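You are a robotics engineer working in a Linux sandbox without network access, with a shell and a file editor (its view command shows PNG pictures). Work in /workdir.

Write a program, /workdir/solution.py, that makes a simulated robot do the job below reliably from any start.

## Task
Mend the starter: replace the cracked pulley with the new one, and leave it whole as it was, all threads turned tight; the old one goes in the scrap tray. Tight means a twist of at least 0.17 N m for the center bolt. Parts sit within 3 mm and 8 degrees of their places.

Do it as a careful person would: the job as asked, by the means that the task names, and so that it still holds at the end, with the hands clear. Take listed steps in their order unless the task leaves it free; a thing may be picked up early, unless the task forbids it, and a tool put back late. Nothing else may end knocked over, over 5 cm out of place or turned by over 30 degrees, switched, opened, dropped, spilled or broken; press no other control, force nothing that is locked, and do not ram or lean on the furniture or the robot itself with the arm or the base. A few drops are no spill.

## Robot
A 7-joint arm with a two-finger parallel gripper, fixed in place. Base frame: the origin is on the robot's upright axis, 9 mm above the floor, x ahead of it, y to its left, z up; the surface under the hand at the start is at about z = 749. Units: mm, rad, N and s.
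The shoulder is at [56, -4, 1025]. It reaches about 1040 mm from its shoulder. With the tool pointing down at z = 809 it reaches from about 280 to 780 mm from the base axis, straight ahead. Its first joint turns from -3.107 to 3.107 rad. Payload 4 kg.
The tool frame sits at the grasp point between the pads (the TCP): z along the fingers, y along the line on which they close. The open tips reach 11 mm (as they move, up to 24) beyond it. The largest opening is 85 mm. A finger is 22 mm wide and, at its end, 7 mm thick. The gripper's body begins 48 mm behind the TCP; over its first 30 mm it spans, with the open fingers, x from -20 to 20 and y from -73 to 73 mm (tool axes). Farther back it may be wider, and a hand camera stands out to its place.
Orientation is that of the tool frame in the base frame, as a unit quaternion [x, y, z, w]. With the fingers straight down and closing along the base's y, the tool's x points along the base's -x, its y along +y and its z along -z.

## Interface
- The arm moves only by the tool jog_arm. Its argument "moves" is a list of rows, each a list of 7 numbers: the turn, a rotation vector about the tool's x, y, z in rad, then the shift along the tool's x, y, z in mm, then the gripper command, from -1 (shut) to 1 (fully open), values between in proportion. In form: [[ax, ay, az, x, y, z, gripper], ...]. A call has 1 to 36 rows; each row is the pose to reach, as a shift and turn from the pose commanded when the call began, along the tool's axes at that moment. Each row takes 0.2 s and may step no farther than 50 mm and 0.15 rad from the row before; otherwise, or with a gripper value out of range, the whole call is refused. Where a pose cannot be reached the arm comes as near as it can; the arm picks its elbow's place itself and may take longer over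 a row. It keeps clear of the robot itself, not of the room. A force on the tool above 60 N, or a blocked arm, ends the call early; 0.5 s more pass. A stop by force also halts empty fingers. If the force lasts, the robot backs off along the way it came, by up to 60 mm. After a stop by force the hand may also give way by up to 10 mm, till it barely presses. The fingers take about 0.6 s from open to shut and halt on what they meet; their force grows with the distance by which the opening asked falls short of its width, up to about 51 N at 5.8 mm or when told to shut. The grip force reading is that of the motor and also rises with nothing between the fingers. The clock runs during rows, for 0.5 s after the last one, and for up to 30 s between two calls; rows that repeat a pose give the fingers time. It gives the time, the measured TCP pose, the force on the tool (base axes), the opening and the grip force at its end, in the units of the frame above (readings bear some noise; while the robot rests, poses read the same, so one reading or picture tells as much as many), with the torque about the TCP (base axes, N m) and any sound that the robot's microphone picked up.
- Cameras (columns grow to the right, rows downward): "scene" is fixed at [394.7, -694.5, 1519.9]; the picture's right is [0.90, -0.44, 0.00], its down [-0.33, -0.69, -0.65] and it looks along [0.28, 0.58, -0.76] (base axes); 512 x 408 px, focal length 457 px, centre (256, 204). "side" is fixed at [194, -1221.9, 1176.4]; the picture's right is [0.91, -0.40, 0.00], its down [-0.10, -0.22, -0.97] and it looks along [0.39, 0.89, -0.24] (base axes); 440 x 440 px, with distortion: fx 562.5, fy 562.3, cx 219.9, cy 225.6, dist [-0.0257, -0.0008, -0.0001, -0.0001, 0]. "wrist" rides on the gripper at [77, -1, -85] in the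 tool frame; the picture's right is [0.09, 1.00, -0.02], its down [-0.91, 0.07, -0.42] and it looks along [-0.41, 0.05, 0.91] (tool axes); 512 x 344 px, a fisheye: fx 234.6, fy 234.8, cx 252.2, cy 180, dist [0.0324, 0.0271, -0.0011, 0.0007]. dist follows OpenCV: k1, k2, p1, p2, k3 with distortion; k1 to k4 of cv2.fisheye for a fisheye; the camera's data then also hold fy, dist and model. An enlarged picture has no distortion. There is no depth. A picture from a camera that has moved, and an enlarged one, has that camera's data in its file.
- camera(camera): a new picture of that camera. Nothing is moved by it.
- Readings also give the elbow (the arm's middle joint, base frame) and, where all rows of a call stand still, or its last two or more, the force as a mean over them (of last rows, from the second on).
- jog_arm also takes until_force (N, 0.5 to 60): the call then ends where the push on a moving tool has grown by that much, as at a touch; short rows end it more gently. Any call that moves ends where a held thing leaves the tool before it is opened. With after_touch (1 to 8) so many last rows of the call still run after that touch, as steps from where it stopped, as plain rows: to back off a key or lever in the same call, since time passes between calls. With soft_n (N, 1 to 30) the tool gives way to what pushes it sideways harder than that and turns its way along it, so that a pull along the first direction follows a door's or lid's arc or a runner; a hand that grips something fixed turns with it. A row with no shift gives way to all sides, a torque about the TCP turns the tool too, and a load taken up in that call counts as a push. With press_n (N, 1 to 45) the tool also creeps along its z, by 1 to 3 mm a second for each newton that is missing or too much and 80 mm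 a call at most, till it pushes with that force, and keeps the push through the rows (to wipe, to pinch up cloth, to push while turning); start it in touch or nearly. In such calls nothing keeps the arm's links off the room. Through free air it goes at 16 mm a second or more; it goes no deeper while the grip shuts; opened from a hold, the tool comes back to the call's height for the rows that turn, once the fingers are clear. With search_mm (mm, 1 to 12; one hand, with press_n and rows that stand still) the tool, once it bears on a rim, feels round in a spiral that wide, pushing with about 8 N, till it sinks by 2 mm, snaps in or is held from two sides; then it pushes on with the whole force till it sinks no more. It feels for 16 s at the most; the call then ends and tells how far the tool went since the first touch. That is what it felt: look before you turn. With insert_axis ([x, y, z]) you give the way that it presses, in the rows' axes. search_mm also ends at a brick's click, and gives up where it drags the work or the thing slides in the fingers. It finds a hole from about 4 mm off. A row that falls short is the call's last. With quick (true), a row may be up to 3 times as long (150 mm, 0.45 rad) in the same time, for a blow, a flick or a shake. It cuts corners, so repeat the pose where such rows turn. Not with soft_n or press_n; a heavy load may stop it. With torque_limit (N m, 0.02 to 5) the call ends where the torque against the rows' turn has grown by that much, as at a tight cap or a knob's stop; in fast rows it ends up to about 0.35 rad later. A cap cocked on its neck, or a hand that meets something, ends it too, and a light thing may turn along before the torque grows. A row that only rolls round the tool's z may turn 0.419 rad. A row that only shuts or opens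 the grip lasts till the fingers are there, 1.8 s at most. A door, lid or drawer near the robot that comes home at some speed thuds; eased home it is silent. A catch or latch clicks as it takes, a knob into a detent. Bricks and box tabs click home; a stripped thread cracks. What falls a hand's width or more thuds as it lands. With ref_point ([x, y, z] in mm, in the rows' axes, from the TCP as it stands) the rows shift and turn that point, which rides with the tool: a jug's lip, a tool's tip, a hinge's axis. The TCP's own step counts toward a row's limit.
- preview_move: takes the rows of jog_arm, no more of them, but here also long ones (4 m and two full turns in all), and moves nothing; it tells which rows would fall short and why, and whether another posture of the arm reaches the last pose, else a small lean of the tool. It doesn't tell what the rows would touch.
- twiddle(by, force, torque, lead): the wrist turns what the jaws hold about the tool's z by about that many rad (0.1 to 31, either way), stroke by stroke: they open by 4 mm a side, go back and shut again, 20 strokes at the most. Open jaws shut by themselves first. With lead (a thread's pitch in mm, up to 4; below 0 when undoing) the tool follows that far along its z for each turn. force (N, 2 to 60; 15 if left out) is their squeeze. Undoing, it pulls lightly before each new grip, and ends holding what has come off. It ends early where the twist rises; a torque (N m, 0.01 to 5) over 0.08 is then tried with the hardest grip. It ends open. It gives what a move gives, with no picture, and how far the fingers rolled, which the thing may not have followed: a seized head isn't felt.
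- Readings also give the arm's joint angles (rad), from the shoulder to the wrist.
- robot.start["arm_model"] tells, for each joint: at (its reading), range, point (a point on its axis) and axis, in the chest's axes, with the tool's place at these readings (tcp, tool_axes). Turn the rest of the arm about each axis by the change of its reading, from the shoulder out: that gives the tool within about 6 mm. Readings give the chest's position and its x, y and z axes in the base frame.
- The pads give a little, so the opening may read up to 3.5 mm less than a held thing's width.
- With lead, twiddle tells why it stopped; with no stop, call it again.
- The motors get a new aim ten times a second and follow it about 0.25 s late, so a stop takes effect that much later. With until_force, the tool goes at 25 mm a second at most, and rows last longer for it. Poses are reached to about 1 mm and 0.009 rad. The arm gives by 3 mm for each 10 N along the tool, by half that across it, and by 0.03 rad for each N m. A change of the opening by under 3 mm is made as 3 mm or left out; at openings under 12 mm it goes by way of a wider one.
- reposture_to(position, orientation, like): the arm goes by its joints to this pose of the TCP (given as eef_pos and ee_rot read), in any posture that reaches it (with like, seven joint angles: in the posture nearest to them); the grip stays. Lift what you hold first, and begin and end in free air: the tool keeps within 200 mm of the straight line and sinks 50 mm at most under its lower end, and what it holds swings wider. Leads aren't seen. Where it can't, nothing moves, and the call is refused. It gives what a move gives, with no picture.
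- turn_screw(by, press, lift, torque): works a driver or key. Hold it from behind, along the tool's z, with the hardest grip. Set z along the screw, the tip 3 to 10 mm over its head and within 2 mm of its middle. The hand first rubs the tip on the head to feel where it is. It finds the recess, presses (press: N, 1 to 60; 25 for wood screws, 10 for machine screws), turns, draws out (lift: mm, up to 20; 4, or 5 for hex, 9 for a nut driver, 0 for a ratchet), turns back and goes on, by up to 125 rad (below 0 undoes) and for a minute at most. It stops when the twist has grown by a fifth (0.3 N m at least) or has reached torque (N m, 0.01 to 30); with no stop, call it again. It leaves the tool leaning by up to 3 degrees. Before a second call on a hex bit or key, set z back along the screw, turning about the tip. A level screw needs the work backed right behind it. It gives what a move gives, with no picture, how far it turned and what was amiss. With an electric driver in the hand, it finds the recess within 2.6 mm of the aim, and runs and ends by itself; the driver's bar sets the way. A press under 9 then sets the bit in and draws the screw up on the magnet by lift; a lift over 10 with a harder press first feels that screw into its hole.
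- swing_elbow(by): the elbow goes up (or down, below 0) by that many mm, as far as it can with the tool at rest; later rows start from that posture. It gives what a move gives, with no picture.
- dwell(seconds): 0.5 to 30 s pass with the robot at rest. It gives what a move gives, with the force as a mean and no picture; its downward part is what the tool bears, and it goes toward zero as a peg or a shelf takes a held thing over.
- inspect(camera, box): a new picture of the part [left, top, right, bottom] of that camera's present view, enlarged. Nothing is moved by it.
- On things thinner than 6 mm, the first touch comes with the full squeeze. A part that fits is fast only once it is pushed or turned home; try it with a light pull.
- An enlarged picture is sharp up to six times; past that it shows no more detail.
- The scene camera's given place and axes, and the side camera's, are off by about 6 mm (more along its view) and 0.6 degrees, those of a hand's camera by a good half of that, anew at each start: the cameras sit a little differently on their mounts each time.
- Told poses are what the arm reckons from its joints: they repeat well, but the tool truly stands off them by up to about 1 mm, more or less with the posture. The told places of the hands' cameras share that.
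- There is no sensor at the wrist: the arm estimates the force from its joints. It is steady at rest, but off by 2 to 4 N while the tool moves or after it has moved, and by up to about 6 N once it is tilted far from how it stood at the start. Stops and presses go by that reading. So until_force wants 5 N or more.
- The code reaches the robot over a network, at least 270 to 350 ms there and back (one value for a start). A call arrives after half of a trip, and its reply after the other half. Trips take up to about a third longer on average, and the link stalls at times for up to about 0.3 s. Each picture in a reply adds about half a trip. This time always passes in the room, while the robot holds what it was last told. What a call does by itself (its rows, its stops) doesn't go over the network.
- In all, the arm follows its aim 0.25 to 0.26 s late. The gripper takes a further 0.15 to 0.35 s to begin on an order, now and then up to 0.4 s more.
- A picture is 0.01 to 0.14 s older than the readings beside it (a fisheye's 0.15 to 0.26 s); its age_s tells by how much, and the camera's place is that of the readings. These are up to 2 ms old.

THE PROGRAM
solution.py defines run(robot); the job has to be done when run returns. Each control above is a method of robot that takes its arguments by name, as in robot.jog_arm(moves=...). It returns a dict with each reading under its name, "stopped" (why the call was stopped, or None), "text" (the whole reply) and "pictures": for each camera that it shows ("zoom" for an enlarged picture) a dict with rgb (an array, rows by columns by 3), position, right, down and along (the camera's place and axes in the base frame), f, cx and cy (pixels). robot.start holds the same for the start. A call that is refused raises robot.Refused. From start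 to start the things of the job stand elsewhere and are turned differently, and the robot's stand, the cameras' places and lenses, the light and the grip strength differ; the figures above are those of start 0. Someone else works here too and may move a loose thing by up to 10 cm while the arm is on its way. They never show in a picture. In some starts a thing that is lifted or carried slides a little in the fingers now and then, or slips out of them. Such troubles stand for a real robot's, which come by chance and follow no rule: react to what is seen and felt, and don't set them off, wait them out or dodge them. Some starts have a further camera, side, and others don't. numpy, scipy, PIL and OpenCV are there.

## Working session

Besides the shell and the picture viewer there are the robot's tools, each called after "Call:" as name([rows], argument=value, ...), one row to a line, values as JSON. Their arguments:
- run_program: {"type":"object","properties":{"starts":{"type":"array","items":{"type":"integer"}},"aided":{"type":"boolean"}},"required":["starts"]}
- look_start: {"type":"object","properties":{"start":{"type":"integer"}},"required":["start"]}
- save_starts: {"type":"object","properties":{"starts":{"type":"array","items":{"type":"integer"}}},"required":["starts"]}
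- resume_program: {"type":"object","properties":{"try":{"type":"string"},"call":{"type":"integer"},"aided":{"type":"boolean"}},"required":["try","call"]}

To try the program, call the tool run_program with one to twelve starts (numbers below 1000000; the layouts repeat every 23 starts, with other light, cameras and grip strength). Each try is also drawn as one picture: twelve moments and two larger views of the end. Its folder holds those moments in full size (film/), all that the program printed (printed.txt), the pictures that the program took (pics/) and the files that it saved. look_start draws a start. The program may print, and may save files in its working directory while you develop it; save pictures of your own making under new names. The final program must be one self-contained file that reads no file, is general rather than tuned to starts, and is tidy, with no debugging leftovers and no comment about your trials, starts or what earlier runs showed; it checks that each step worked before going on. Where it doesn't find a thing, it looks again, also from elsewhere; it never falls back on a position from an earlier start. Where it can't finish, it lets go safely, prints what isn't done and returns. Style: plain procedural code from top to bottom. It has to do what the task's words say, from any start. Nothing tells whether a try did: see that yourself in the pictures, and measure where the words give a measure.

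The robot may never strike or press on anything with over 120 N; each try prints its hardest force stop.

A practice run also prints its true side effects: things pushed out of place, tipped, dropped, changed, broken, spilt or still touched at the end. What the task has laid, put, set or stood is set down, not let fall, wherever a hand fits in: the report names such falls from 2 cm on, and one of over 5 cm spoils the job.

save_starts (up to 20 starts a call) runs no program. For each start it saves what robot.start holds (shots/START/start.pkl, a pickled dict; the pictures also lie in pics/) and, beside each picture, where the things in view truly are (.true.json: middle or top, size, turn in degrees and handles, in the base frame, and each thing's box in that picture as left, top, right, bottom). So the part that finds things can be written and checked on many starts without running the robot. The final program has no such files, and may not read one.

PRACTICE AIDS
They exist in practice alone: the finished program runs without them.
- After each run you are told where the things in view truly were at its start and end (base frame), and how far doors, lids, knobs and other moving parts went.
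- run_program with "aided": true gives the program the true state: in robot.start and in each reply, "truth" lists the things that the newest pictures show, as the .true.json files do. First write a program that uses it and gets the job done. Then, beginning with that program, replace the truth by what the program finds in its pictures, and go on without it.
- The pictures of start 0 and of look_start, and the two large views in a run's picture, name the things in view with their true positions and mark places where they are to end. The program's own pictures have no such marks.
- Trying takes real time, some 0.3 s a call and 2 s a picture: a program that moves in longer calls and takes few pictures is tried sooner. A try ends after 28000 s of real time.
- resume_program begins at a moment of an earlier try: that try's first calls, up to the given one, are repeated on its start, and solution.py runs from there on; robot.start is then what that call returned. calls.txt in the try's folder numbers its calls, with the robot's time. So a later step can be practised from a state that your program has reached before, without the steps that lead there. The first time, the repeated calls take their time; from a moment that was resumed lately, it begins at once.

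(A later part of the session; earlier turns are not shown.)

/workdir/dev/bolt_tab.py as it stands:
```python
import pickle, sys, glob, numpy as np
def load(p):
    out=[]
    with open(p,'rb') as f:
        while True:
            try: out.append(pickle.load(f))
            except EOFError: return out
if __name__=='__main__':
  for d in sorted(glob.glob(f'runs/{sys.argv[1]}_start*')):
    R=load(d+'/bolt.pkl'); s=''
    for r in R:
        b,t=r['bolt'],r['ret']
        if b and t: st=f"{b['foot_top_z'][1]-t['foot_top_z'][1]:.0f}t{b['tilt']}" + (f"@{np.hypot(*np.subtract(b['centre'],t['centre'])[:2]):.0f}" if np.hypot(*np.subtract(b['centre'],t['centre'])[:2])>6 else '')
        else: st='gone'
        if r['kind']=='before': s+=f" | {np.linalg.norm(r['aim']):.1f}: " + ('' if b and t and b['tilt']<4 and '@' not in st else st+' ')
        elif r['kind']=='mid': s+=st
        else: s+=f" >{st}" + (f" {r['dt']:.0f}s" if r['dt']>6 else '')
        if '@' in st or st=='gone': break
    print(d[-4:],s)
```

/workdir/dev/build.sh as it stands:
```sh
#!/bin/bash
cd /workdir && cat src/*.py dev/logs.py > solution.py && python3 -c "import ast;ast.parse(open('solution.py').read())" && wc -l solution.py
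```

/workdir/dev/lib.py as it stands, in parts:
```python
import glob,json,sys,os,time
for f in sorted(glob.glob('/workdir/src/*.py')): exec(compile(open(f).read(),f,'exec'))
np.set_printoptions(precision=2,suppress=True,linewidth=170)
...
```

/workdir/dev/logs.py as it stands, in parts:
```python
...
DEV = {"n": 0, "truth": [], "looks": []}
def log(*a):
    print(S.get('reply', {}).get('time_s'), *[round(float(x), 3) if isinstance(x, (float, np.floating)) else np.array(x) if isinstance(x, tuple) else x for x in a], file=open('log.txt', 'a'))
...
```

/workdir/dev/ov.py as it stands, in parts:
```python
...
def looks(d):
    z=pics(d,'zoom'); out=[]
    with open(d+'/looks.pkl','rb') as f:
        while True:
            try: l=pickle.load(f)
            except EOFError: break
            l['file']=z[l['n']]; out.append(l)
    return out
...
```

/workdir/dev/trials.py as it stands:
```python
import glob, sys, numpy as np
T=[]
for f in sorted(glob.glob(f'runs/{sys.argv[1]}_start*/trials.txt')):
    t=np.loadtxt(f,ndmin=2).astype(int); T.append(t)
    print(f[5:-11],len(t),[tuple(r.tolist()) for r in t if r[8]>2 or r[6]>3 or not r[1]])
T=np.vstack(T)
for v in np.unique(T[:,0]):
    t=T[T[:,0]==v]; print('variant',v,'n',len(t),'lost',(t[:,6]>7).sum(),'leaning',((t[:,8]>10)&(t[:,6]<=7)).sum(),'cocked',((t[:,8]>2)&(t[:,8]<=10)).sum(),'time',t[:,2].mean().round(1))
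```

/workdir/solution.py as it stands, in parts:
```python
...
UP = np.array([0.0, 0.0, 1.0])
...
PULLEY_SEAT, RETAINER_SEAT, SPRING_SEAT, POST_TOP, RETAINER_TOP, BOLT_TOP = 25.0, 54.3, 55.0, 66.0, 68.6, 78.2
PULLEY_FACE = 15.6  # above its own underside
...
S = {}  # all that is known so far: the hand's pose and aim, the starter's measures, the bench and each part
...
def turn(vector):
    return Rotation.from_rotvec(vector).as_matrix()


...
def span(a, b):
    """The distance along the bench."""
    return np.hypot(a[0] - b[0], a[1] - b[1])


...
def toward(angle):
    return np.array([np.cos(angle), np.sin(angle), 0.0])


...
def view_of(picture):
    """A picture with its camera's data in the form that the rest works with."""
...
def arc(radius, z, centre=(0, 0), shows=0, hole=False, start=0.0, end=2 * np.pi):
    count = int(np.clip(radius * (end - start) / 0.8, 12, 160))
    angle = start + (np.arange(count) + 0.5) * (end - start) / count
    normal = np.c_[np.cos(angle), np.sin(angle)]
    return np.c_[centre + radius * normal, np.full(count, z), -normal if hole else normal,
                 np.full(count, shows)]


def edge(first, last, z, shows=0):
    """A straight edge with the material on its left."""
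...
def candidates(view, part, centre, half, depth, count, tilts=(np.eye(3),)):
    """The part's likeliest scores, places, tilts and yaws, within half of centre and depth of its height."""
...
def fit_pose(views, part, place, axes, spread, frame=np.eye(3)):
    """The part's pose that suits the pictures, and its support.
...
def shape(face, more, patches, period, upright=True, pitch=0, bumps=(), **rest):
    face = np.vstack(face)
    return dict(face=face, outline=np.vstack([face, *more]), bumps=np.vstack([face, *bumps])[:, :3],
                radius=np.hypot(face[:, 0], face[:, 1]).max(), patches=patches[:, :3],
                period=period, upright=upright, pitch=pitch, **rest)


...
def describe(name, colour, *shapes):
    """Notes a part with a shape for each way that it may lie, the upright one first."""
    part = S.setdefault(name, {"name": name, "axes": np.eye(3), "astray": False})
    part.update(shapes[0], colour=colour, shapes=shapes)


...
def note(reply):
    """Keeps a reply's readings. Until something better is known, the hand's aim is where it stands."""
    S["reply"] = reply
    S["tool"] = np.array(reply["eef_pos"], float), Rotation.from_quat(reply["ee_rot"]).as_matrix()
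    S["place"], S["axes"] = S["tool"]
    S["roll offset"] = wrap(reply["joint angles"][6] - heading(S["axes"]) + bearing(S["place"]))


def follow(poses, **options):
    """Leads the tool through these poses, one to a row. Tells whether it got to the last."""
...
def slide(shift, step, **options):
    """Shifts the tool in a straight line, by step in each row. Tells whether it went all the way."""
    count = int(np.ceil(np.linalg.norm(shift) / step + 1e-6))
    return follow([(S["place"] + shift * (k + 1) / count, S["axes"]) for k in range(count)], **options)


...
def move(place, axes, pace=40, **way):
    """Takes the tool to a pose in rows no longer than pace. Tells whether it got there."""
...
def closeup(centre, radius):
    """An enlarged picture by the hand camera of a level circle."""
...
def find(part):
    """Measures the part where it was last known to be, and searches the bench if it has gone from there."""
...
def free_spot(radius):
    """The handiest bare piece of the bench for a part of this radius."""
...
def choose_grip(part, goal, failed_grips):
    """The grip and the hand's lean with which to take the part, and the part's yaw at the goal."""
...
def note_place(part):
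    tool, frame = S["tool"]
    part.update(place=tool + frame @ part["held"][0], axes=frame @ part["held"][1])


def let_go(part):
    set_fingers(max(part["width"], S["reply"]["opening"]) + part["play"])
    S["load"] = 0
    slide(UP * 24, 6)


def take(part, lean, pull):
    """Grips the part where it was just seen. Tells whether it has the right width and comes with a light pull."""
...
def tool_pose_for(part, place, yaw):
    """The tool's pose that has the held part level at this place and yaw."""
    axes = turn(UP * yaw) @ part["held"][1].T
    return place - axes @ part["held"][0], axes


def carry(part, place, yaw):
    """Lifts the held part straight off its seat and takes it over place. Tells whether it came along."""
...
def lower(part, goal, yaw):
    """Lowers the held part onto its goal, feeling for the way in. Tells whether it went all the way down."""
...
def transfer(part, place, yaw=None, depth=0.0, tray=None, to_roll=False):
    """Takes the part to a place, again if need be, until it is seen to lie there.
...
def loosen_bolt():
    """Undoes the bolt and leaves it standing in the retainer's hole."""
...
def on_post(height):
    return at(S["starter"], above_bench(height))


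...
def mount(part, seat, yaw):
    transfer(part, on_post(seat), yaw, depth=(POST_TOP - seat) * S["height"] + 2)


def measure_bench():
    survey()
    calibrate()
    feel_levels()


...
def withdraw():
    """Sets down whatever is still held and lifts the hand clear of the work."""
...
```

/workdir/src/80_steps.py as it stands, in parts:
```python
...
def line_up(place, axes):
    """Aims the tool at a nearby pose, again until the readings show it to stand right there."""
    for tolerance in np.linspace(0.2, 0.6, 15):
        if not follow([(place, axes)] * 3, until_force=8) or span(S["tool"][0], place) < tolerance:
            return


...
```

```bash
cd /workdir && cat > dev/e2.py <<'E'
import glob
def rep(a,b):
    hits=[f for f in glob.glob('/workdir/src/*.py') if a in open(f).read()]
    assert len(hits)==1,(a,hits)
    t=open(hits[0]).read(); assert t.count(a)==1; open(hits[0],'w').write(t.replace(a,b))
E
grep -n -A22 "^def see_in_hand" src/70_look.py | tail -11; python3 - <<'E'
import sys; sys.path.insert(0,'dev')
from e2 import rep
rep('''def line_up(place, axes):
    """Aims the tool at a nearby pose, again until the readings show it to stand right there."""
    for tolerance in np.linspace(0.2, 0.6, 15):
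        if not follow([(place, axes)] * 3, until_force=8) or span(S["tool"][0], place) < tolerance:
            return


''','')
rep('''        line_up(place + UP * (goal["depth"] + 1), axes)  # the bolt's tip is about to enter the post
        line_up(place + UP * (goal["depth"] - 2), axes)  # and now to meet the thread
''','')
rep('''    face, hub = PULLEY_FACE * h, arc(14.3 * s, 29.6 * h)
''','''    corners = [7.85 * s * toward(k * np.pi / 3)[:2] for k in range(6)]
    hexagon = [edge(corners[k - 1], corners[k], 0) for k in range(6)]
    describe("bolt top", "dull", shape(hexagon, [], arc(3 * s, 0), np.pi / 3, blur=0.3))
    face, hub = PULLEY_FACE * h, arc(14.3 * s, 29.6 * h)
''')
rep('''def see_in_hand(part):''','''def centre_on_bolt(retainer, view):
    """Takes the bolt as the held retainer's middle: it has play in its hole, and it is what must meet the post."""
    note_place(retainer)
    top = retainer["place"] + retainer["axes"][:, 2] * (BOLT_TOP - RETAINER_SEAT) * S["height"]
    for _, place, _, yaw in candidates(view, S["bolt top"], top, 3, 0, 1):
        place, _, support = fit_pose([view], S["bolt top"], place, turn(UP * yaw), [2, 2, 0.01, 1e-4, 1e-4, 0.1])
        log("bolt off", (place - top) @ S["tool"][1], support)
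        if support > 0.55 and span(place, top) < 1.8:
            retainer["held"] = retainer["held"][0] + (place - top) @ S["tool"][1], retainer["held"][1]


def see_in_hand(part):''')
rep('''        part["held"] = (best[0] - tool) @ frame, frame.T @ best[1]
''','''        part["held"] = (best[0] - tool) @ frame, frame.T @ best[1]
    if part is S["retainer"]:
        centre_on_bolt(part, views[0])
''')
E
grep -n -A22 "^def see_in_hand" src/70_look.py | tail -11
cat > dev/exp_bolt4.py <<'E'


def run(robot):
    S.update({"robot": robot, "opening": 85.0, "load": 0, "height": 1.0, "camera error": np.zeros(6), "spots taken": []})
    note(robot.start)
    lens = view_of(robot.start["pictures"]["wrist"])
    S["lens"] = dict(lens, eye=(lens["eye"] - S["place"]) @ S["axes"], axes=S["axes"].T @ lens["axes"])
    measure_bench(); loosen_bolt()
    part = S["retainer"]; spot = free_spot(part["radius"])
    def bolt():
        b = [t for t in DEV["truth"] if t["name"] == "center bolt"]
        return (round(span(b[0]['centre'], part['place'])), round(b[0]['foot_top_z'][1] - part['place'][2] - 23.9 * S["height"]), b[0]['tilt']) if b else (999, 0, 0)
    try:
        for _ in range(36):
            transfer(part, spot); before = bolt(); t0 = S["reply"]["time_s"]
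            mount(part, RETAINER_SEAT, 0.0)
            print(2, 1, round(S["reply"]["time_s"] - t0), *before, *bolt(), round(t0), file=open("trials.txt", "a"))
            if bolt()[0] > 7 or bolt()[2] > 35: break
    except RuntimeError as e: print(e)
    withdraw()
E
dev/build.sh && cat dev/exp_bolt4.py >> solution.py
```

```text
113-    spin = 0.02 if part["period"] == np.pi else 0.002
114-    best = still = fit_pose(views, part, place, axes, [0.8, 0.5, part["radius"] / 100, 0.003, 0.005, spin], frame)
115-    log_fit("held", views[0], part, *still, (place, axes))
116-    log("shift", (still[0] - place) @ frame, turn_of(still[1] @ axes.T) @ frame * 57.3)
117-    for shift in (0, -3, 3, -6, 6):
118-        slid = fit_pose(views, part, place + frame[:, 0] * shift, axes, [3, 0.5, 2.5, 0.005, 0.06, 3 * spin], frame)
119-        if slid[2] > max(best[2], still[2] + 0.25):
120-            best = slid
121-            log_fit("slid", views[0], part, *slid, None)
122-    if best[2] > 0.45 and np.linalg.norm(best[0] - place) > 1.2 * part.get("blur", 0):
123-        part["held"] = (best[0] - tool) @ frame, frame.T @ best[1]
126-    log_fit("held", views[0], part, *still, (place, axes))
127-    log("shift", (still[0] - place) @ frame, turn_of(still[1] @ axes.T) @ frame * 57.3)
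128-    for shift in (0, -3, 3, -6, 6):
129-        slid = fit_pose(views, part, place + frame[:, 0] * shift, axes, [3, 0.5, 2.5, 0.005, 0.06, 3 * spin], frame)
130-        if slid[2] > max(best[2], still[2] + 0.25):
131-            best = slid
132-            log_fit("slid", views[0], part, *slid, None)
133-    if best[2] > 0.45 and np.linalg.norm(best[0] - place) > 1.2 * part.get("blur", 0):
134-        part["held"] = (best[0] - tool) @ frame, frame.T @ best[1]
135-    if part is S["retainer"]:
136-        centre_on_bolt(part, views[0])
1443 solution.py
```

Call:
run_program(starts=[155,156,157,158,160,161,146,115,1025], aided=true)

```text
start 155: the program ran to its end; ended at 3011 s after 1475 calls; force stops 0; side effects: none; picture: runs/037_start155/film.png
truly, at the start (base frame, mm): new pulley middle [735.0, 136.0, 693.0], turned 136.0 degrees; starter pawl middle [727.0, -230.0, 725.0], turned -80.0 degrees; starter pawl middle [710.0, -160.0, 725.0], turned 100.0 degrees; pawl retainer middle [718.0, -195.0, 740.0], turned -80.0 degrees; center bolt middle [718.0, -195.0, 744.0], turned -80.0 degrees; cracked pulley middle [718.0, -195.0, 718.0], turned -80.0 degrees; scrap tray top [474.0, -330.0, 682.0], turned -108.0 degrees; scrap tray middle [474.0, -330.0, 689.0], turned -108.0 degrees
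truly, at the end (base frame, mm): new pulley middle [735.0, 136.0, 693.0], turned 136.0 degrees; starter pawl middle [727.0, -230.0, 725.0], turned -80.0 degrees; starter pawl middle [710.0, -160.0, 725.0], turned 100.0 degrees; pawl retainer middle [718.0, -195.0, 740.0], turned -83.0 degrees; center bolt middle [718.0, -195.0, 752.0], turned -125.0 degrees; cracked pulley middle [718.0, -195.0, 718.0], turned -80.0 degrees; scrap tray top [474.0, -330.0, 682.0], turned -108.0 degrees; scrap tray middle [474.0, -330.0, 689.0], turned -108.0 degrees; leaflet middle [1000.0, -222.0, 803.0], turned -88.0 degrees

start 156: the program ran to its end; ended at 1092 s after 378 calls; force stops 1, the hardest at 155 N; side effects: none; picture: runs/037_start156/film.png
truly, at the start (base frame, mm): new pulley middle [532.0, -497.0, 770.0], turned -175.0 degrees; starter pawl middle [599.0, -277.0, 801.0], turned 76.0 degrees; pawl retainer middle [593.0, -311.0, 815.0], turned -104.0 degrees; center bolt middle [593.0, -311.0, 819.0], turned -104.0 degrees; cracked pulley middle [593.0, -311.0, 794.0], turned -104.0 degrees; scrap tray top [656.0, 14.0, 760.0], turned -116.0 degrees; chain lube can middle [340.0, -324.0, 840.0], turned 7.0 degrees
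truly, at the end (base frame, mm): new pulley middle [532.0, -497.0, 770.0], turned -175.0 degrees; starter pawl middle [587.0, -345.0, 801.0], turned -103.0 degrees; starter pawl middle [599.0, -277.0, 801.0], turned 76.0 degrees; friction spring middle [593.0, -311.0, 814.0], turned -108.0 degrees; pawl retainer middle [791.0, -254.0, 763.0], turned -63.0 degrees; center bolt middle [502.0, 250.0, 763.0], turned 167.0 degrees; cracked pulley middle [593.0, -311.0, 794.0], turned -104.0 degrees; scrap tray top [656.0, 14.0, 760.0], turned -116.0 degrees; fuel filter pack middle [173.0, -894.0, 725.0], turned -35.0 degrees; chain lube can middle [340.0, -324.0, 840.0], turned 7.0 degrees; brown parts box lid flap middle [193.0, -1024.0, 715.0], turned to 0.0 degrees (shut 90.0, open 0.0)
truly, parts that move: brown parts box lid flap turns from 90 (shut) to 0 (open) degrees: 0 at the start, 0 to 0 on the way, 0 at the end
the retainer is nowhere to be seen

start 157: the program ran to its end; ended at 3446 s after 1668 calls; force stops 0; side effects: none; picture: runs/037_start157/film.png
truly, at the start (base frame, mm): new pulley middle [679.0, -387.0, 764.0], turned -180.0 degrees; starter pawl middle [671.0, -258.0, 795.0], turned -84.0 degrees; pawl retainer middle [665.0, -223.0, 809.0], turned -84.0 degrees; center bolt middle [665.0, -223.0, 814.0], turned -84.0 degrees; cracked pulley middle [665.0, -223.0, 788.0], turned -84.0 degrees; scrap tray top [580.0, 5.0, 753.0], turned -109.0 degrees; paint can middle [399.0, -251.0, 825.0], turned 0.0 degrees
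truly, at the end (base frame, mm): new pulley middle [679.0, -387.0, 764.0], turned -180.0 degrees; starter pawl middle [671.0, -257.0, 795.0], turned -84.0 degrees; pawl retainer middle [665.0, -223.0, 809.0], turned -115.0 degrees; center bolt middle [665.0, -223.0, 821.0], turned 155.0 degrees; cracked pulley middle [665.0, -223.0, 788.0], turned -84.0 degrees; scrap tray top [580.0, 5.0, 753.0], turned -109.0 degrees; leaflet middle [903.0, -166.0, 876.0], turned -94.0 degrees; paint can middle [399.0, -251.0, 825.0], turned 0.0 degrees; scrap tray middle [580.0, 5.0, 760.0], turned -109.0 degrees
the retainer could not be put in its place

start 158: the program ran to its end; ended at 2859 s after 1469 calls; force stops 0; side effects: none; picture: runs/037_start158/film.png
truly, at the start (base frame, mm): new pulley middle [272.0, -670.0, 818.0], turned -154.0 degrees; starter pawl middle [386.0, -567.0, 848.0], turned -148.0 degrees; starter pawl middle [447.0, -521.0, 848.0], turned 32.0 degrees; pawl retainer middle [417.0, -544.0, 863.0], turned -148.0 degrees; center bolt middle [417.0, -544.0, 867.0], turned -148.0 degrees; cracked pulley middle [417.0, -544.0, 842.0], turned -148.0 degrees; scrap tray top [615.0, -353.0, 807.0], turned -168.0 degrees
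truly, at the end (base frame, mm): new pulley middle [272.0, -670.0, 818.0], turned -154.0 degrees; starter pawl middle [386.0, -566.0, 848.0], turned -148.0 degrees; starter pawl middle [447.0, -521.0, 848.0], turned 32.0 degrees; pawl retainer middle [417.0, -543.0, 863.0], turned -147.0 degrees; center bolt middle [417.0, -544.0, 874.0], turned 3.0 degrees; cracked pulley middle [417.0, -544.0, 842.0], turned -148.0 degrees; scrap tray top [615.0, -353.0, 807.0], turned -168.0 degrees; scrap tray middle [615.0, -353.0, 814.0], turned -168.0 degrees; leaflet middle [553.0, -875.0, 940.0], turned -149.0 degrees

start 160: the program ran to its end; ended at 2754 s after 1407 calls; force stops 0; side effects: none; picture: runs/037_start160/film.png
truly, at the start (base frame, mm): new pulley middle [587.0, 110.0, 756.0], turned -10.0 degrees; starter pawl middle [657.0, -206.0, 784.0], turned -88.0 degrees; starter pawl middle [650.0, -143.0, 784.0], turned 92.0 degrees; pawl retainer middle [654.0, -175.0, 798.0], turned -88.0 degrees; center bolt middle [654.0, -175.0, 801.0], turned -88.0 degrees; cracked pulley middle [654.0, -175.0, 778.0], turned -88.0 degrees; scrap tray top [615.0, -427.0, 747.0], turned -68.0 degrees; scrap tray middle [615.0, -427.0, 753.0], turned -68.0 degrees
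truly, at the end (base frame, mm): new pulley middle [587.0, 110.0, 756.0], turned -10.0 degrees; starter pawl middle [657.0, -206.0, 784.0], turned -88.0 degrees; starter pawl middle [650.0, -143.0, 784.0], turned 92.0 degrees; pawl retainer middle [653.0, -174.0, 798.0], turned -75.0 degrees; center bolt middle [654.0, -175.0, 808.0], turned 75.0 degrees; cracked pulley middle [653.0, -174.0, 778.0], turned -88.0 degrees; scrap tray top [615.0, -427.0, 747.0], turned -68.0 degrees; leaflet middle [878.0, -169.0, 868.0], turned -100.0 degrees; scrap tray middle [615.0, -427.0, 753.0], turned -68.0 degrees

start 161: the program ran to its end; ended at 3265 s after 1598 calls; force stops 0; side effects: none; picture: runs/037_start161/film.png
truly, at the start (base frame, mm): new pulley middle [638.0, -400.0, 764.0], turned 13.0 degrees; starter pawl middle [666.0, -261.0, 795.0], turned -93.0 degrees; pawl retainer middle [665.0, -225.0, 810.0], turned -93.0 degrees; center bolt middle [665.0, -225.0, 814.0], turned -93.0 degrees; cracked pulley middle [665.0, -225.0, 789.0], turned -93.0 degrees; scrap tray top [683.0, 38.0, 753.0], turned -73.0 degrees; paint can middle [411.0, -184.0, 826.0], turned 20.0 degrees; brake fluid bottle middle [410.0, 58.0, 859.0], turned -39.0 degrees; scrap tray middle [683.0, 38.0, 760.0], turned -73.0 degrees
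truly, at the end (base frame, mm): new pulley middle [638.0, -400.0, 764.0], turned 13.0 degrees; starter pawl middle [666.0, -261.0, 795.0], turned -93.0 degrees; pawl retainer middle [665.0, -224.0, 810.0], turned -100.0 degrees; center bolt middle [665.0, -225.0, 822.0], turned -98.0 degrees; cracked pulley middle [665.0, -225.0, 789.0], turned -93.0 degrees; scrap tray top [683.0, 38.0, 753.0], turned -73.0 degrees; paint can middle [411.0, -184.0, 826.0], turned 20.0 degrees; scrap tray middle [683.0, 38.0, 760.0], turned -73.0 degrees; brake fluid bottle middle [410.0, 58.0, 859.0], turned -39.0 degrees; leaflet middle [993.0, -156.0, 878.0], turned -90.0 degrees

start 146: the program ran to its end; ended at 2102 s after 931 calls; force stops 0; side effects: rc retainer is still touched; picture: runs/037_start146/film.png
truly, at the start (base frame, mm): new pulley middle [675.0, 22.0, 676.0], turned 31.0 degrees; starter pawl middle [688.0, -300.0, 704.0], turned -88.0 degrees; starter pawl middle [681.0, -236.0, 704.0], turned 92.0 degrees; pawl retainer middle [685.0, -268.0, 718.0], turned -88.0 degrees; center bolt middle [685.0, -268.0, 722.0], turned -88.0 degrees; cracked pulley middle [685.0, -268.0, 699.0], turned -88.0 degrees; scrap tray top [625.0, -461.0, 667.0], turned -76.0 degrees; chain lube can middle [371.0, -379.0, 744.0], turned -108.0 degrees
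truly, at the end (base frame, mm): new pulley middle [675.0, 22.0, 676.0], turned 31.0 degrees; starter pawl middle [688.0, -300.0, 704.0], turned -88.0 degrees; starter pawl middle [681.0, -236.0, 704.0], turned 92.0 degrees; friction spring middle [685.0, -268.0, 717.0], turned -89.0 degrees; pawl retainer middle [374.0, 154.0, 861.0], turned 12.0 degrees; center bolt middle [760.0, -450.0, 670.0], turned 37.0 degrees; cracked pulley middle [684.0, -268.0, 699.0], turned -89.0 degrees; scrap tray top [625.0, -461.0, 667.0], turned -76.0 degrees; spark plug middle [571.0, 356.0, 709.0], turned -88.0 degrees; cover bolt middle [570.0, 402.0, 684.0], turned -88.0 degrees; cover bolt middle [569.0, 448.0, 684.0], turned -88.0 degrees; cover gasket middle [709.0, 295.0, 671.0], turned -88.0 degrees
the retainer is nowhere to be seen

start 115: the program ran to its end; ended at 2407 s after 1134 calls; force stops 0; side effects: none; picture: runs/037_start115/film.png
truly, at the start (base frame, mm): new pulley middle [638.0, -400.0, 764.0], turned 13.0 degrees; starter pawl middle [666.0, -261.0, 795.0], turned -93.0 degrees; starter pawl middle [665.0, -189.0, 795.0], turned 87.0 degrees; pawl retainer middle [665.0, -225.0, 810.0], turned -93.0 degrees; center bolt middle [665.0, -225.0, 814.0], turned -93.0 degrees; cracked pulley middle [665.0, -225.0, 789.0], turned -93.0 degrees; scrap tray top [683.0, 39.0, 753.0], turned -73.0 degrees; brake fluid bottle middle [377.0, -152.0, 859.0], turned -39.0 degrees
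truly, at the end (base frame, mm): new pulley middle [638.0, -400.0, 764.0], turned 13.0 degrees; starter pawl middle [666.0, -260.0, 795.0], turned -93.0 degrees; starter pawl middle [664.0, -189.0, 795.0], turned 87.0 degrees; pawl retainer middle [665.0, -226.0, 810.0], turned -104.0 degrees; center bolt middle [665.0, -225.0, 822.0], turned -72.0 degrees; cracked pulley middle [665.0, -225.0, 789.0], turned -93.0 degrees; scrap tray top [683.0, 39.0, 753.0], turned -73.0 degrees; brake fluid bottle middle [377.0, -152.0, 859.0], turned -39.0 degrees; mineral spirits bottle middle [834.0, -489.0, 869.0], turned -79.0 degrees; scrap tray middle [683.0, 39.0, 760.0], turned -73.0 degrees; leaflet middle [993.0, -155.0, 878.0], turned -90.0 degrees
the retainer could not be put in its place

start 1025: the program ran to its end; ended at 1150 s after 451 calls; force stops 0; side effects: rc pawl0 on the floor; picture: runs/037_start1025/film.png
truly, at the start (base frame, mm): new pulley middle [680.0, -254.0, 794.0], turned 158.0 degrees; starter pawl middle [744.0, -116.0, 826.0], turned -79.0 degrees; starter pawl middle [724.0, -45.0, 826.0], turned 101.0 degrees; pawl retainer middle [734.0, -80.0, 841.0], turned -79.0 degrees; center bolt middle [734.0, -80.0, 845.0], turned -79.0 degrees; cracked pulley middle [734.0, -80.0, 819.0], turned -79.0 degrees; scrap tray top [699.0, 298.0, 783.0], turned -53.0 degrees; spray bottle middle [424.0, 141.0, 922.0], turned -168.0 degrees
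truly, at the end (base frame, mm): new pulley middle [680.0, -254.0, 794.0], turned 158.0 degrees; starter pawl middle [736.0, -4.0, 820.0], turned -124.0 degrees; friction spring middle [699.0, -79.0, 826.0], turned -166.0 degrees; pawl retainer middle [544.0, -130.0, 788.0], turned -101.0 degrees; center bolt middle [540.0, -129.0, 792.0], turned -148.0 degrees; cracked pulley middle [734.0, -80.0, 819.0], turned -78.0 degrees; scrap tray top [699.0, 298.0, 783.0], turned -53.0 degrees; spray bottle middle [424.0, 141.0, 922.0], turned -168.0 degrees
the retainer could not be put in its place
```

```bash
cd /workdir && cp dev/final_029.py solution.py; python3 dev/trials.py 037; python3 - <<'E'
import glob,re,numpy as np
np.set_printoptions(precision=2,suppress=True,linewidth=200)
for f in sorted(glob.glob('runs/037_start*/log.txt')):
    o=np.array([[float(x) for x in re.findall(r'-?\d+\.?\d*',l.split('bolt off')[1])] for l in open(f) if 'bolt off' in l])
    print(f[14:-8],len(o),'parking',o[0::2,:2].mean(0),o[0::2,:2].std(0),'mounting',o[1::2,:2].mean(0),o[1::2,:2].std(0),'sup',o[:,3].mean().round(2),o[:,3].min(),'searches',open(f).read().count('SEARCH'))
E
```

```text
037_start1025 1 []
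037_start115 21 []
037_start146 20 []
037_start155 36 []
037_start156 6 []
037_start157 35 [(2, 1, 35, 1, 4, 0, 2, 11, 6, 548)]
037_start158 36 []
037_start160 36 []
037_start161 36 []
variant 2 n 227 lost 0 leaning 0 cocked 1 time 35.3
1025 27 parking [-1.92  1.39] [1.96 0.82] mounting [-2.48  1.44] [1.18 0.94] sup 0.72 0.35 searches 0
115 42 parking [ 0.97 -0.21] [0.42 0.45] mounting [0.85 0.04] [0.4  0.42] sup 0.74 0.583 searches 12
146 42 parking [ 0.09 -0.59] [0.39 0.19] mounting [-0.12 -0.28] [0.41 0.21] sup 0.78 0.6 searches 1
155 72 parking [0.83 0.15] [0.28 0.35] mounting [0.74 0.09] [0.28 0.33] sup 0.78 0.617 searches 0
156 14 parking [ 0.78 -0.09] [0.27 0.52] mounting [0.97 0.01] [0.14 0.32] sup 0.74 0.667 searches 1
157 70 parking [0.54 0.65] [0.44 0.55] mounting [0.5  0.27] [0.39 0.44] sup 0.74 0.633 searches 11
158 72 parking [0.52 0.3 ] [0.38 0.57] mounting [0.82 0.08] [0.3  0.39] sup 0.77 0.667 searches 0
160 72 parking [-0.56  0.69] [0.29 0.17] mounting [-0.69  0.65] [0.32 0.22] sup 0.8 0.617 searches 0
161 72 parking [0.76 0.38] [0.42 0.39] mounting [0.87 0.11] [0.43 0.26] sup 0.74 0.55 searches 3
```

```bash
cd /workdir && f() { grep -vE "stops so far|grip |shift" runs/037_start$1/log.txt | awk -v a=$2 -v b=$3 '$1>=a && $1<=b' | sed -E 's/ +/ /g; s/retainer/ret/' | cut -c1-135; }; t() { tail -1 runs/037_start$1/trials.txt | awk '{print $NF+$3}'; }; for r in 156 146; do echo == $r; s=$(grep -m1 SEARCH runs/037_start$r/log.txt | cut -d. -f1); f $r $((s-32)) $((s+2)); done; echo == 1025; s=$(t 1025); f 1025 $((s-8)) $((s+62)); grep -m1 "155 N" runs/037_start156/log.txt | cut -c1-300
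```

```text
== 156
856.5 #44 see ret [ 443.32 -149.95 755.28] -0.3 0.0 sup 0.99 err [-0.68 0.05 -0.72] tilt 0
856.5 at? ret [ 0.68 1.36 -0.13] 0
858.7 #45 see ret [ 443.18 -149.93 755.26] -0.3 0.0 sup 0.98 err [-0.82 0.07 -0.74] tilt 0
858.7 at? ret [-149.45 161.38 -52.59] -0.006
867.8 took ret 34.6 35.225 [-0.38 0.63 -0.07]
877.2 #46 held ret [ 593.79 -311.14 828.18] 0.2 0.2 sup 0.95 err [-1.21 -1.14 0.18] tilt 0
877.2 bolt off [1.03 0.47 0. ] 0.717
882.2 lowered [-14.36 34.62 -4.18] [-2.9, -0.8, 1.2]
888.3 SEARCH ret
== 146
1898.4 lowered [ 0.19 -0.1 -5.08] [-1.9, 1.5, 4.3]
1916.9 #131 see ret [ 684.67 -268.36 710.76] 0.2 0.1 sup 0.0 err [ 0.67 -55.36 -40.24] tilt 0
1928.7 #132 see ret [ 684.67 -268.36 710.76] 0.2 0.1 sup 0.0 err [ 35.67 -41.36 -41.24] tilt 0
1928.7 SEARCH ret
== 1025
477.4 lowered [-0.21 -0.41 0.09] [-0.5, 0.8, 1.7]
485.1 #11 see ret [734.4 -78.71 833.75] 0.1 0.0 sup 0.98 err [ 1.4 1.29 -0.25] tilt 0
485.1 at? ret [-0.18 0.36 0.19] 0.001
487.2 #12 see ret [734.33 -78.74 833.6 ] 0.1 0.0 sup 0.98 err [ 1.33 1.26 -0.4 ] tilt 0
487.2 at? ret [189.75 50.33 55.2 ] 0
497.0 took ret 37.2 37.332 [-0.03 -0.36 0.36]
504.5 #13 held ret [ 544.45 -128.88 821.19] -0.0 0.2 sup 0.83 err [0.45 1.12 0.19] tilt 0
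504.5 bolt off [ 0.8 -0.06 -0. ] 0.833
514.2 lowered [ 1.06 -0.24 -0.11] [-0.4, 0.3, 0.2]
521.9 #14 see ret [ 544.76 -128.53 778.92] -0.1 0.0 sup 0.99 err [ 1.76 0.47 -0.08] tilt 0
521.9 at? ret [0.17 0.53 0.52] 0
524.0 #15 see ret [ 544.54 -128.15 778.47] -0.1 0.0 sup 0.99 err [ 1.54 0.85 -0.53] tilt 0
524.0 at? ret [-190.04 -49.09 -55.09] -0.002
533.5 took ret 37.2 37.332 [-0.14 0.05 0.58]
542.1 #16 held ret [734.22 -77.94 854.08] 0.3 0.3 sup 1.0 err [0.22 1.06 0.08] tilt 0
542.1 bolt off [ 0.03 -0.91 0. ] 0.65
882.2   note ['heard: thud', 'stops so far: 1, the hardest at 155 N', 'stopped in row 10: the force on the tool passed its limit at 155 N (the readings are from after the stop); the commanded pose is now the measured one'] [576.9, -275.5, 830.3] 17.1
```

```bash
cd /workdir; md5sum solution.py; f() { grep -vE "stops so far|grip |shift|at\?" runs/037_start$1/log.txt | awk -v a=$2 -v b=$3 '$1>=a && $1<=b' | sed -E 's/ +/ /g; s/retainer/ret/' | cut -c1-125; }; f 146 1885 1899; echo == 1025; f 1025 543 600; for r in 115 157; do echo == $r; s=$(tail -1 runs/037_start$r/trials.txt | awk '{print $NF+$3}'); f $r $((s-16)) $((s+75)); done
```

```text
aafa065b6c0db0f6740206004a7a6b35  solution.py
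1891.8 #130 held ret [ 684.49 -267.79 729.88] 0.2 0.1 sup 0.99 err [-0.51 -0.79 -0.12] tilt 0
1891.8 bolt off [ 0.47 -0.28 -0. ] 0.717
1898.4 lowered [ 0.19 -0.1 -5.08] [-1.9, 1.5, 4.3]
== 1025
547.1 note ['heard: thud'] [737.3, -74.7, 873.1] 37.2
547.1 lowered [ 3.37 4.95 12.62] [0.3, 0.5, -0.6]
549.6 pressed 0 [ 4.07 3.35 10.82] [-0.5, -0.2, 5.8]
551.1 ASIDE
556.4 #17 held ret [ 545.01 -129.52 820.76] 0.3 0.3 sup 0.0 err [ 7.01 -3.52 4.76] tilt 5
556.4 #17 slid ret [ 539.06 -125.13 820.67] 0.4 2.1 sup 0.95 err [1.06 0.87 4.67] tilt 5
556.4 bolt off [ 3.46 0.83 -0. ] 0.35
565.8 lowered [ 0.05 -0.4 0.73] [-0.6, 1.1, 1.0]
573.5 #18 see ret [ 544.73 -129.31 780.86] 0.7 0.0 sup 0.95 err [0.73 0.69 1.86] tilt 2
583.0 took ret 37.2 37.332 [0.17 0.01 0.49]
591.5 #19 held ret [734.46 -78.95 854.77] 0.5 0.4 sup 0.96 err [0.46 1.05 1.77] tilt 2
591.5 bolt off [-3.01 1.82 -0. ] 0.817
596.7 lowered [ 0.95 0.74 14.4 ] [0.1, -0.3, 1.2]
599.1 pressed 0 [ 0.65 0.34 14.3 ] [0.3, 0.2, 6.1]
== 115
1915.3 #133 held ret [ 665.41 -225.17 823.28] -0.2 0.2 sup 0.99 err [ 0.41 -0.17 0.28] tilt 0
1915.3 bolt off [ 0.43 -1.05 -0. ] 0.767
1921.9 lowered [-0.12 0.31 0.47] [-0.5, 0.1, 1.5]
1929.6 #134 see ret [ 664.41 -225.61 802.65] -0.2 0.0 sup 0.98 err [-0.59 -0.61 -0.35] tilt 0
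1931.7 #135 see ret [ 664.45 -225.56 802.24] -0.2 0.0 sup 0.98 err [-0.55 -0.56 -0.76] tilt 0
1941.5 took ret 35.9 36.228 [0.15 0.06 0.73]
1945.0 ASIDE
1952.3 SEARCH ret
1956.4 #136 see ret [ 664.88 -225.03 802.51] -0.1 0.7 sup 0.93 err [-0.12 -0.03 -0.49] tilt 0
1967.8 #137 see ret [ 664.84 -225.37 802.72] -0.1 0.4 sup 0.94 err [-0.16 -0.37 -0.28] tilt 0
1972.6 #138 stereo ret [ 664.67 -225.49 802.58] -0.1 0.7 sup 0.99 err [-0.33 -0.49 -0.42] tilt 0
1982.4 took ret 35.9 36.228 [0.13 0.09 0.29]
1985.9 ASIDE
1993.5 SEARCH ret
1997.6 #139 see ret [ 664.85 -225.53 802.52] 0.1 0.9 sup 0.94 err [-0.15 -0.53 -0.48] tilt 0
== 157
2929.7 lowered [ 0.51 -0.04 5.99] [0.6, -1.8, 0.4]
2932.2 pressed 0 [ 0.11 -0.24 0.29] [0.8, -1.7, 6.0]
2940.7 #215 see ret [ 664.86 -222.22 801.08] 0.1 0.0 sup 0.97 err [-0.14 -0.22 -0.92] tilt 0
2942.9 #216 see ret [ 665.06 -222.1 800.89] 0.1 0.0 sup 0.97 err [ 0.06 -0.1 -1.11] tilt 0
2952.8 took ret 36.0 35.485 [-0.26 0.2 0.11]
2956.3 ASIDE
2963.6 SEARCH ret
2967.8 #217 see ret [ 664.36 -222.44 801.64] 0.1 1.5 sup 0.94 err [-0.64 0.56 -0.36] tilt 0
2979.4 #218 see ret [ 664.8 -222.88 801.16] 0.1 0.9 sup 0.93 err [-0.2 0.12 -0.84] tilt 0
2984.1 #219 stereo ret [ 664.57 -223.11 801.29] 0.1 0.6 sup 0.94 err [-0.43 -0.11 -0.71] tilt 0
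2999.9 took ret 35.5 35.485 [0.23 0.21 0.01]
3003.4 ASIDE
3010.8 SEARCH ret
3015.0 #220 see ret [ 663.98 -221.97 801.51] 0.2 1.4 sup 0.94 err [-0.02 1.03 -0.49] tilt 0
```

```bash
cd /workdir && cat > dev/ev_yaw.py <<'E'
import sys, glob, os, numpy as np
sys.path.insert(0,'dev')
from bolt_tab import load
def B(tr,n='center bolt'):
    b=[t for t in tr if t['name']==n]; return b[0] if b else None
def w(a): return int(round((a+180)%360-180))
ok=[]
for d in sorted(glob.glob('runs/03[367]_start*')):
    L=load(d+'/looks.pkl'); y0=[B(l['truth']) for l in L if B(l['truth'])][0]['yaw']; seq=[]
    if '033' in d[:9]:
        R=load(d+'/bolt.pkl')
        for i,r in enumerate(R):
            far=not r['bolt'] or np.hypot(*np.subtract(r['bolt']['centre'],r['ret']['centre'])[:2])>8
            if far: seq[-1][1]='X'; break
            if r['kind']=='before': seq.append([w(r['bolt']['yaw']-y0),''])
    else:
        H=[l for l in L if l['kind']=='held' and np.hypot(*(l['place']-l['starter'])[:2])<5]; T=np.loadtxt(d+'/trials.txt',ndmin=2)
        for i,l in enumerate(H):
            b=B(l['truth']); bad=i>=len(T) or T[i,8]>2 or T[i,6]>3
            if not b or b['tilt']>5: break
            seq.append([w(b['yaw']-y0),('X' if i>=len(T) or T[i,6]>8 else 'L%d'%T[i,8]) if bad else ''])
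            if i>=len(T): break
    ok+=[a for a,b in seq if not b]
    for i,(a,b) in enumerate(seq):
        if b: print(d[5:],b,a,'before:',[x[0] for x in seq[max(0,i-5):i]])
print(np.histogram(ok,np.arange(-180,181,20))[0])
E
python3 dev/ev_yaw.py; for r in 156 1025 146; do grep -E "took|held|bolt off" runs/037_start$r/log.txt | head -0; done; python3 - <<'E'
import sys,glob,numpy as np
from PIL import Image
W=Image.new('RGB',(1600,400))
for i,(r,n) in enumerate(((156,46),(146,130),(1025,16),(1025,19))):
    Z=sorted(glob.glob(f'/workdir/runs/037_start{r}/pics/*_zoom.png'),key=lambda p:int(p.split('/')[-1].split('_')[0]))
    if n<len(Z): im=Image.open(Z[n]).convert('RGB'); im.thumbnail((400,400)); W.paste(im,(400*i,0))
W.save('/workdir/dev/ex37.png')
E
```

```text
033_start1025 X -32 before: [117, 118, -40, -41]
033_start155 X -174 before: [67, 70, -175]
033_start156 X -106 before: [-40, -41, 154, 179]
033_start157 X -67 before: [-136, -46, -86, -90, -68]
033_start158 X 27 before: [-138, -145, -159, -67, -67]
033_start161 X 45 before: [-24, 34, 72, 72, 34]
036_start1025 L24 120 before: [-162, -162, 121, 122, 120]
036_start1025 X 119 before: [120, -24, -25, 2, 5]
036_start146 X -100 before: [54, 29, 32, 32, -99]
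036_start156 L8 92 before: [98, 73, 68, 68, 73]
036_start157 L42 160 before: [94, 91, 88, 89, 160]
036_start158 L23 4 before: []
036_start161 L56 -2 before: [-8, -2]
037_start1025 X -54 before: [-52]
037_start146 X -80 before: [-83, -82, -82, -81, -81]
037_start156 X -147 before: [-149, -149, -148, -148, -149]
037_start157 L6 60 before: [80, 60]
[11 15 25 31 31  9 33 61 34 26 78 35 65 23 33 26 27 16]
```

View /workdir/dev/ex37.png

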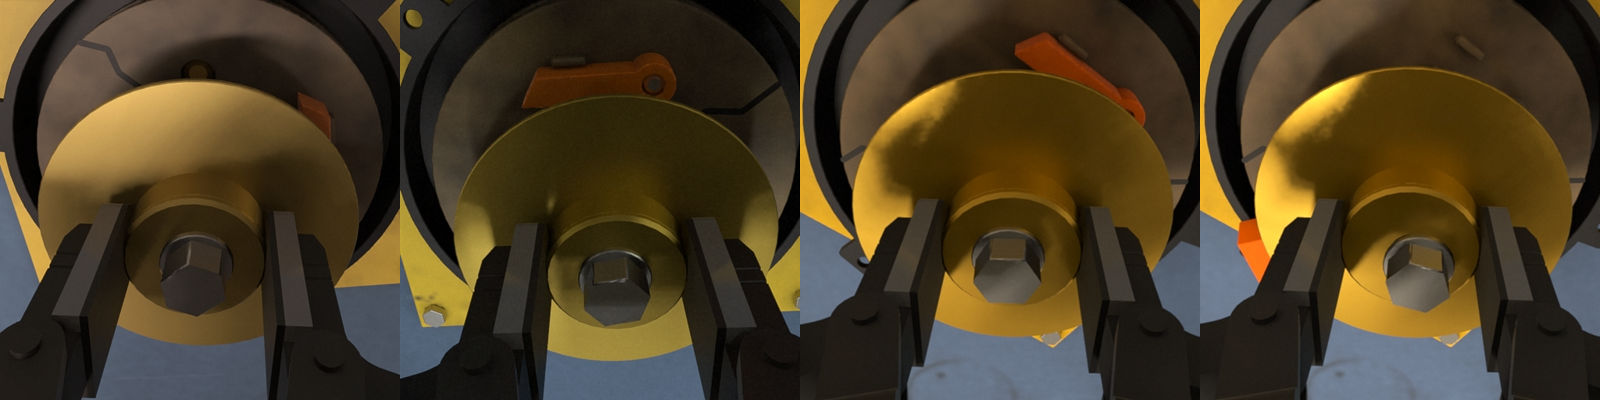

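```bash
cd /workdir && python3 - <<'E'
import sys; sys.path.insert(0,'dev')
from e2 import rep
rep('slide(UP * 8, 2, until_force=pull)','slide(UP * 18, 2, until_force=pull)')
E
cat > dev/exp_head.py <<'E'


def bolt():
    b = [t for t in DEV["truth"] if t["name"] == "center bolt"]
    return (round(span(b[0]['centre'], S['starter'])), round(b[0]['foot_top_z'][1] - S['tight bolt top']), b[0]['tilt']) if b else (999, 0, 0)


def run(robot):
    S.update({"robot": robot, "opening": 85.0, "load": 0, "height": 1.0, "camera error": np.zeros(6), "spots taken": []})
    note(robot.start)
    lens = view_of(robot.start["pictures"]["wrist"])
    S["lens"] = dict(lens, eye=(lens["eye"] - S["place"]) @ S["axes"], axes=S["axes"].T @ lens["axes"])
    measure_bench(); loosen_bolt()
    part = S["retainer"]; rng = np.random.default_rng(int(S["starter"][0] * 10))
    for _ in range(TAKES):
        find(part)
        goal = {"place": on_post(RETAINER_SEAT), "yaw": rng.uniform(0, 6.3), "depth": (POST_TOP - RETAINER_SEAT) * S["height"] + 2, "tray": None}
        grip, lean, yaw = choose_grip(part, goal, [])
        part.update(grip)
        if not take(part, lean, 12): print("caught"); loosen_bolt(); continue
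        for _ in range(4):
            if not carry(part, goal["place"], yaw): break
            see_in_hand(part); before = bolt()
            t0 = S["reply"]["time_s"]; ok = trial(part, goal, yaw); dt = S["reply"]["time_s"] - t0
            closeup(part["place"] + UP * 20, 35)
            print(0, int(ok), round(dt), *before, *bolt(), round(t0), file=open("trials.txt", "a"))
            if bolt()[0] > 7 or bolt()[2] > 35: let_go(part); return
        let_go(part)
    slide(UP * 60, 20)
E
cat > dev/exp_v1.py <<'E'
TAKES = 8
def trial(part, goal, yaw):
    place, axes = tool_pose_for(part, goal["place"], yaw)
    move(place + UP * (goal["depth"] + 4), axes, pace=10); row = []
    for z in np.arange(goal["depth"] + 0.5, goal["depth"] - 6.6, -1.0):
        follow([(place + UP * (z + 0.5), axes), (place + UP * z, axes)], until_force=6)
        note_place(part); closeup(part["place"] + UP * 20, 20)
        row.append(f"{S['tool'][0][2] - place[2]:.1f}:{bolt()[1]}t{bolt()[2]}" + (f"!{S['reply']['ft_force']}{(S['tool'][0] - place)[:2]}#{DEV['n'] - 1}" if S["reply"]["stopped"] or bolt()[0] > 3 else ""))
        if bolt()[0] > 7: break
    print(*row, file=open("steps.txt", "a"))
    return lower(part, goal, yaw)
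E
dev/build.sh && cat dev/exp_head.py dev/exp_v1.py >> solution.py
```

```text
1443 solution.py
```

Call:
run_program(starts=[156,146,1025], aided=true)

```text
start 156: the program ran to its end; ended at 536 s after 205 calls; force stops 0; side effects: the hand isn't clear of rc retainer; picture: runs/038_start156/film.png
truly, at the start (base frame, mm): new pulley middle [532.0, -497.0, 770.0], turned -175.0 degrees; starter pawl middle [588.0, -345.0, 801.0], turned -104.0 degrees; starter pawl middle [599.0, -277.0, 801.0], turned 76.0 degrees; pawl retainer middle [593.0, -311.0, 815.0], turned -104.0 degrees; center bolt middle [593.0, -311.0, 819.0], turned -104.0 degrees; cracked pulley middle [593.0, -311.0, 794.0], turned -104.0 degrees; scrap tray top [656.0, 14.0, 760.0], turned -116.0 degrees
truly, at the end (base frame, mm): new pulley middle [532.0, -497.0, 770.0], turned -175.0 degrees; starter pawl middle [588.0, -345.0, 801.0], turned -104.0 degrees; starter pawl middle [599.0, -277.0, 801.0], turned 76.0 degrees; friction spring middle [593.0, -311.0, 814.0], turned -103.0 degrees; pawl retainer middle [592.0, -309.0, 815.0], turned -131.0 degrees; center bolt middle [461.0, -200.0, 763.0], turned 77.0 degrees; cracked pulley middle [593.0, -311.0, 794.0], turned -104.0 degrees; scrap tray top [656.0, 14.0, 760.0], turned -116.0 degrees; leaflet middle [861.0, -452.0, 883.0], turned -110.0 degrees; scrap tray middle [656.0, 14.0, 766.0], turned -116.0 degrees

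start 146: the program ran to its end; ended at 780 s after 342 calls; force stops 0; side effects: the hand isn't clear of rc bolt; picture: runs/038_start146/film.png
truly, at the start (base frame, mm): new pulley middle [675.0, 22.0, 676.0], turned 31.0 degrees; starter pawl middle [688.0, -300.0, 704.0], turned -88.0 degrees; starter pawl middle [681.0, -236.0, 704.0], turned 92.0 degrees; pawl retainer middle [685.0, -268.0, 718.0], turned -88.0 degrees; center bolt middle [685.0, -268.0, 722.0], turned -88.0 degrees; cracked pulley middle [685.0, -268.0, 699.0], turned -88.0 degrees; scrap tray top [625.0, -461.0, 667.0], turned -76.0 degrees; kitchen roll middle [353.0, -587.0, 770.0], turned -161.0 degrees
truly, at the end (base frame, mm): new pulley middle [675.0, 22.0, 676.0], turned 31.0 degrees; starter pawl middle [688.0, -300.0, 704.0], turned -88.0 degrees; starter pawl middle [681.0, -236.0, 704.0], turned 92.0 degrees; pawl retainer middle [685.0, -268.0, 718.0], turned -86.0 degrees; center bolt middle [680.0, -270.0, 731.0], turned 107.0 degrees; cracked pulley middle [685.0, -268.0, 699.0], turned -88.0 degrees; scrap tray top [625.0, -461.0, 667.0], turned -76.0 degrees; scrap tray middle [625.0, -461.0, 673.0], turned -76.0 degrees; leaflet middle [912.0, -373.0, 786.0], turned -87.0 degrees; mineral spirits bottle middle [773.0, -700.0, 777.0], turned -108.0 degrees

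start 1025: the program ran to its end; ended at 1404 s after 914 calls; force stops 0; side effects: none; picture: runs/038_start1025/film.png
truly, at the start (base frame, mm): new pulley middle [680.0, -254.0, 794.0], turned 158.0 degrees; starter pawl middle [744.0, -116.0, 826.0], turned -79.0 degrees; starter pawl middle [724.0, -45.0, 826.0], turned 101.0 degrees; pawl retainer middle [734.0, -80.0, 841.0], turned -79.0 degrees; center bolt middle [734.0, -80.0, 845.0], turned -79.0 degrees; cracked pulley middle [734.0, -80.0, 819.0], turned -79.0 degrees; scrap tray top [699.0, 298.0, 783.0], turned -53.0 degrees; mineral spirits bottle middle [500.0, -59.0, 910.0], turned -58.0 degrees; spark plug socket middle [568.0, 66.0, 830.0], turned -133.0 degrees
truly, at the end (base frame, mm): new pulley middle [680.0, -254.0, 794.0], turned 158.0 degrees; starter pawl middle [743.0, -116.0, 826.0], turned -79.0 degrees; starter pawl middle [724.0, -45.0, 826.0], turned 101.0 degrees; pawl retainer middle [733.0, -80.0, 841.0], turned 92.0 degrees; center bolt middle [734.0, -80.0, 854.0], turned -149.0 degrees; cracked pulley middle [734.0, -80.0, 819.0], turned -79.0 degrees; scrap tray top [699.0, 298.0, 783.0], turned -53.0 degrees; mineral spirits bottle middle [500.0, -59.0, 910.0], turned -58.0 degrees; spark plug socket middle [568.0, 66.0, 830.0], turned -133.0 degrees; leaflet middle [999.0, -148.0, 920.0], turned -94.0 degrees; scrap tray middle [699.0, 298.0, 790.0], turned -53.0 degrees
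```

```bash
cd /workdir && cp dev/final_029.py solution.py; python3 dev/trials.py 038; for r in 156 146 1025; do echo == $r; head -1 runs/038_start$r/steps.txt; grep -nE 't([3-9]|[0-9][0-9])|!' runs/038_start$r/steps.txt | cut -c1-300 | tail -5; done
```

```text
038_start1025 32 [(0, 1, 20, 2, 20, 1, 2, 12, 6, 678)]
038_start146 8 [(0, 1, 20, 5, 26, 85, 5, 7, 85, 756)]
038_start156 5 [(0, 1, 18, 0, 21, 0, 173, -55, 70, 514)]
variant 0 n 45 lost 1 leaning 1 cocked 1 time 20.8
== 156
13.8:15t0 13.5:14t0 11.1:12t0 11.5:12t0 9.1:12t0 9.4:12t0 7.2:8t0 7.2:8t0
5:13.6:15t0 13.5:14t0 12.0:13t0 10.1:11t0 9.4:-49t81![0.9, -3.1, -2.7][0.08 0.35]#53
== 146
12.5:12t0 11.3:11t0 11.3:11t0 9.2:8t0 9.5:8t0 7.8:8t0 7.3:8t0 5.9:8t0
3:12.9:12t0 11.5:11t2 11.2:11t0 10.5:10t1 9.1:11t6 7.5:10t6 6.7:10t6 6.5:10t6
8:13.1:20t85![-1.2, -0.3, -0.9][-0.34 -0.22]#89 11.5:19t85![-0.7, -0.3, -0.6][-0.34 -0.22]#90 10.2:17t85![-0.4, -0.4, -0.4][-0.24  0.08]#91 10.6:17t85![-1.0, -0.7, 0.0][-0.14 -0.02]#92 8.9:16t85![-1.0, -0.3, -0.4][0.36 0.38]#93 7.2:14t85![-1.3, -0.5, -0.7][0.06 0.38]#94 7.2:14t85![-1.3, -0.4, -0.7][
== 1025
14.3:14t0 14.0:14t0 12.1:13t0 10.8:12t0 10.6:11t0 8.9:9t0 8.9:9t0 7.1:9t0
14:14.4:15t1 13.1:14t1 11.7:13t1 11.9:13t1 10.6:12t3 9.7:11t1 8.7:9t0 8.3:9t0
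16:14.1:16t1 13.2:14t1 12.5:14t1 10.8:12t1 11.0:12t1 9.0:12t6 8.3:12t6 7.5:9t0
17:14.0:15t1 13.2:13t1 12.4:13t1 12.0:12t1 10.3:11t1 8.8:11t6 9.1:9t0 7.9:9t0
18:14.4:15t1 13.0:13t1 12.2:13t1 11.2:13t3 11.1:12t3 9.1:9t0 9.1:9t0 7.5:9t0
28:14.7:16t0 13.3:14t0 11.9:13t0 12.0:13t0 9.6:11t1 9.8:11t1 7.9:11t6 8.1:9t0
```

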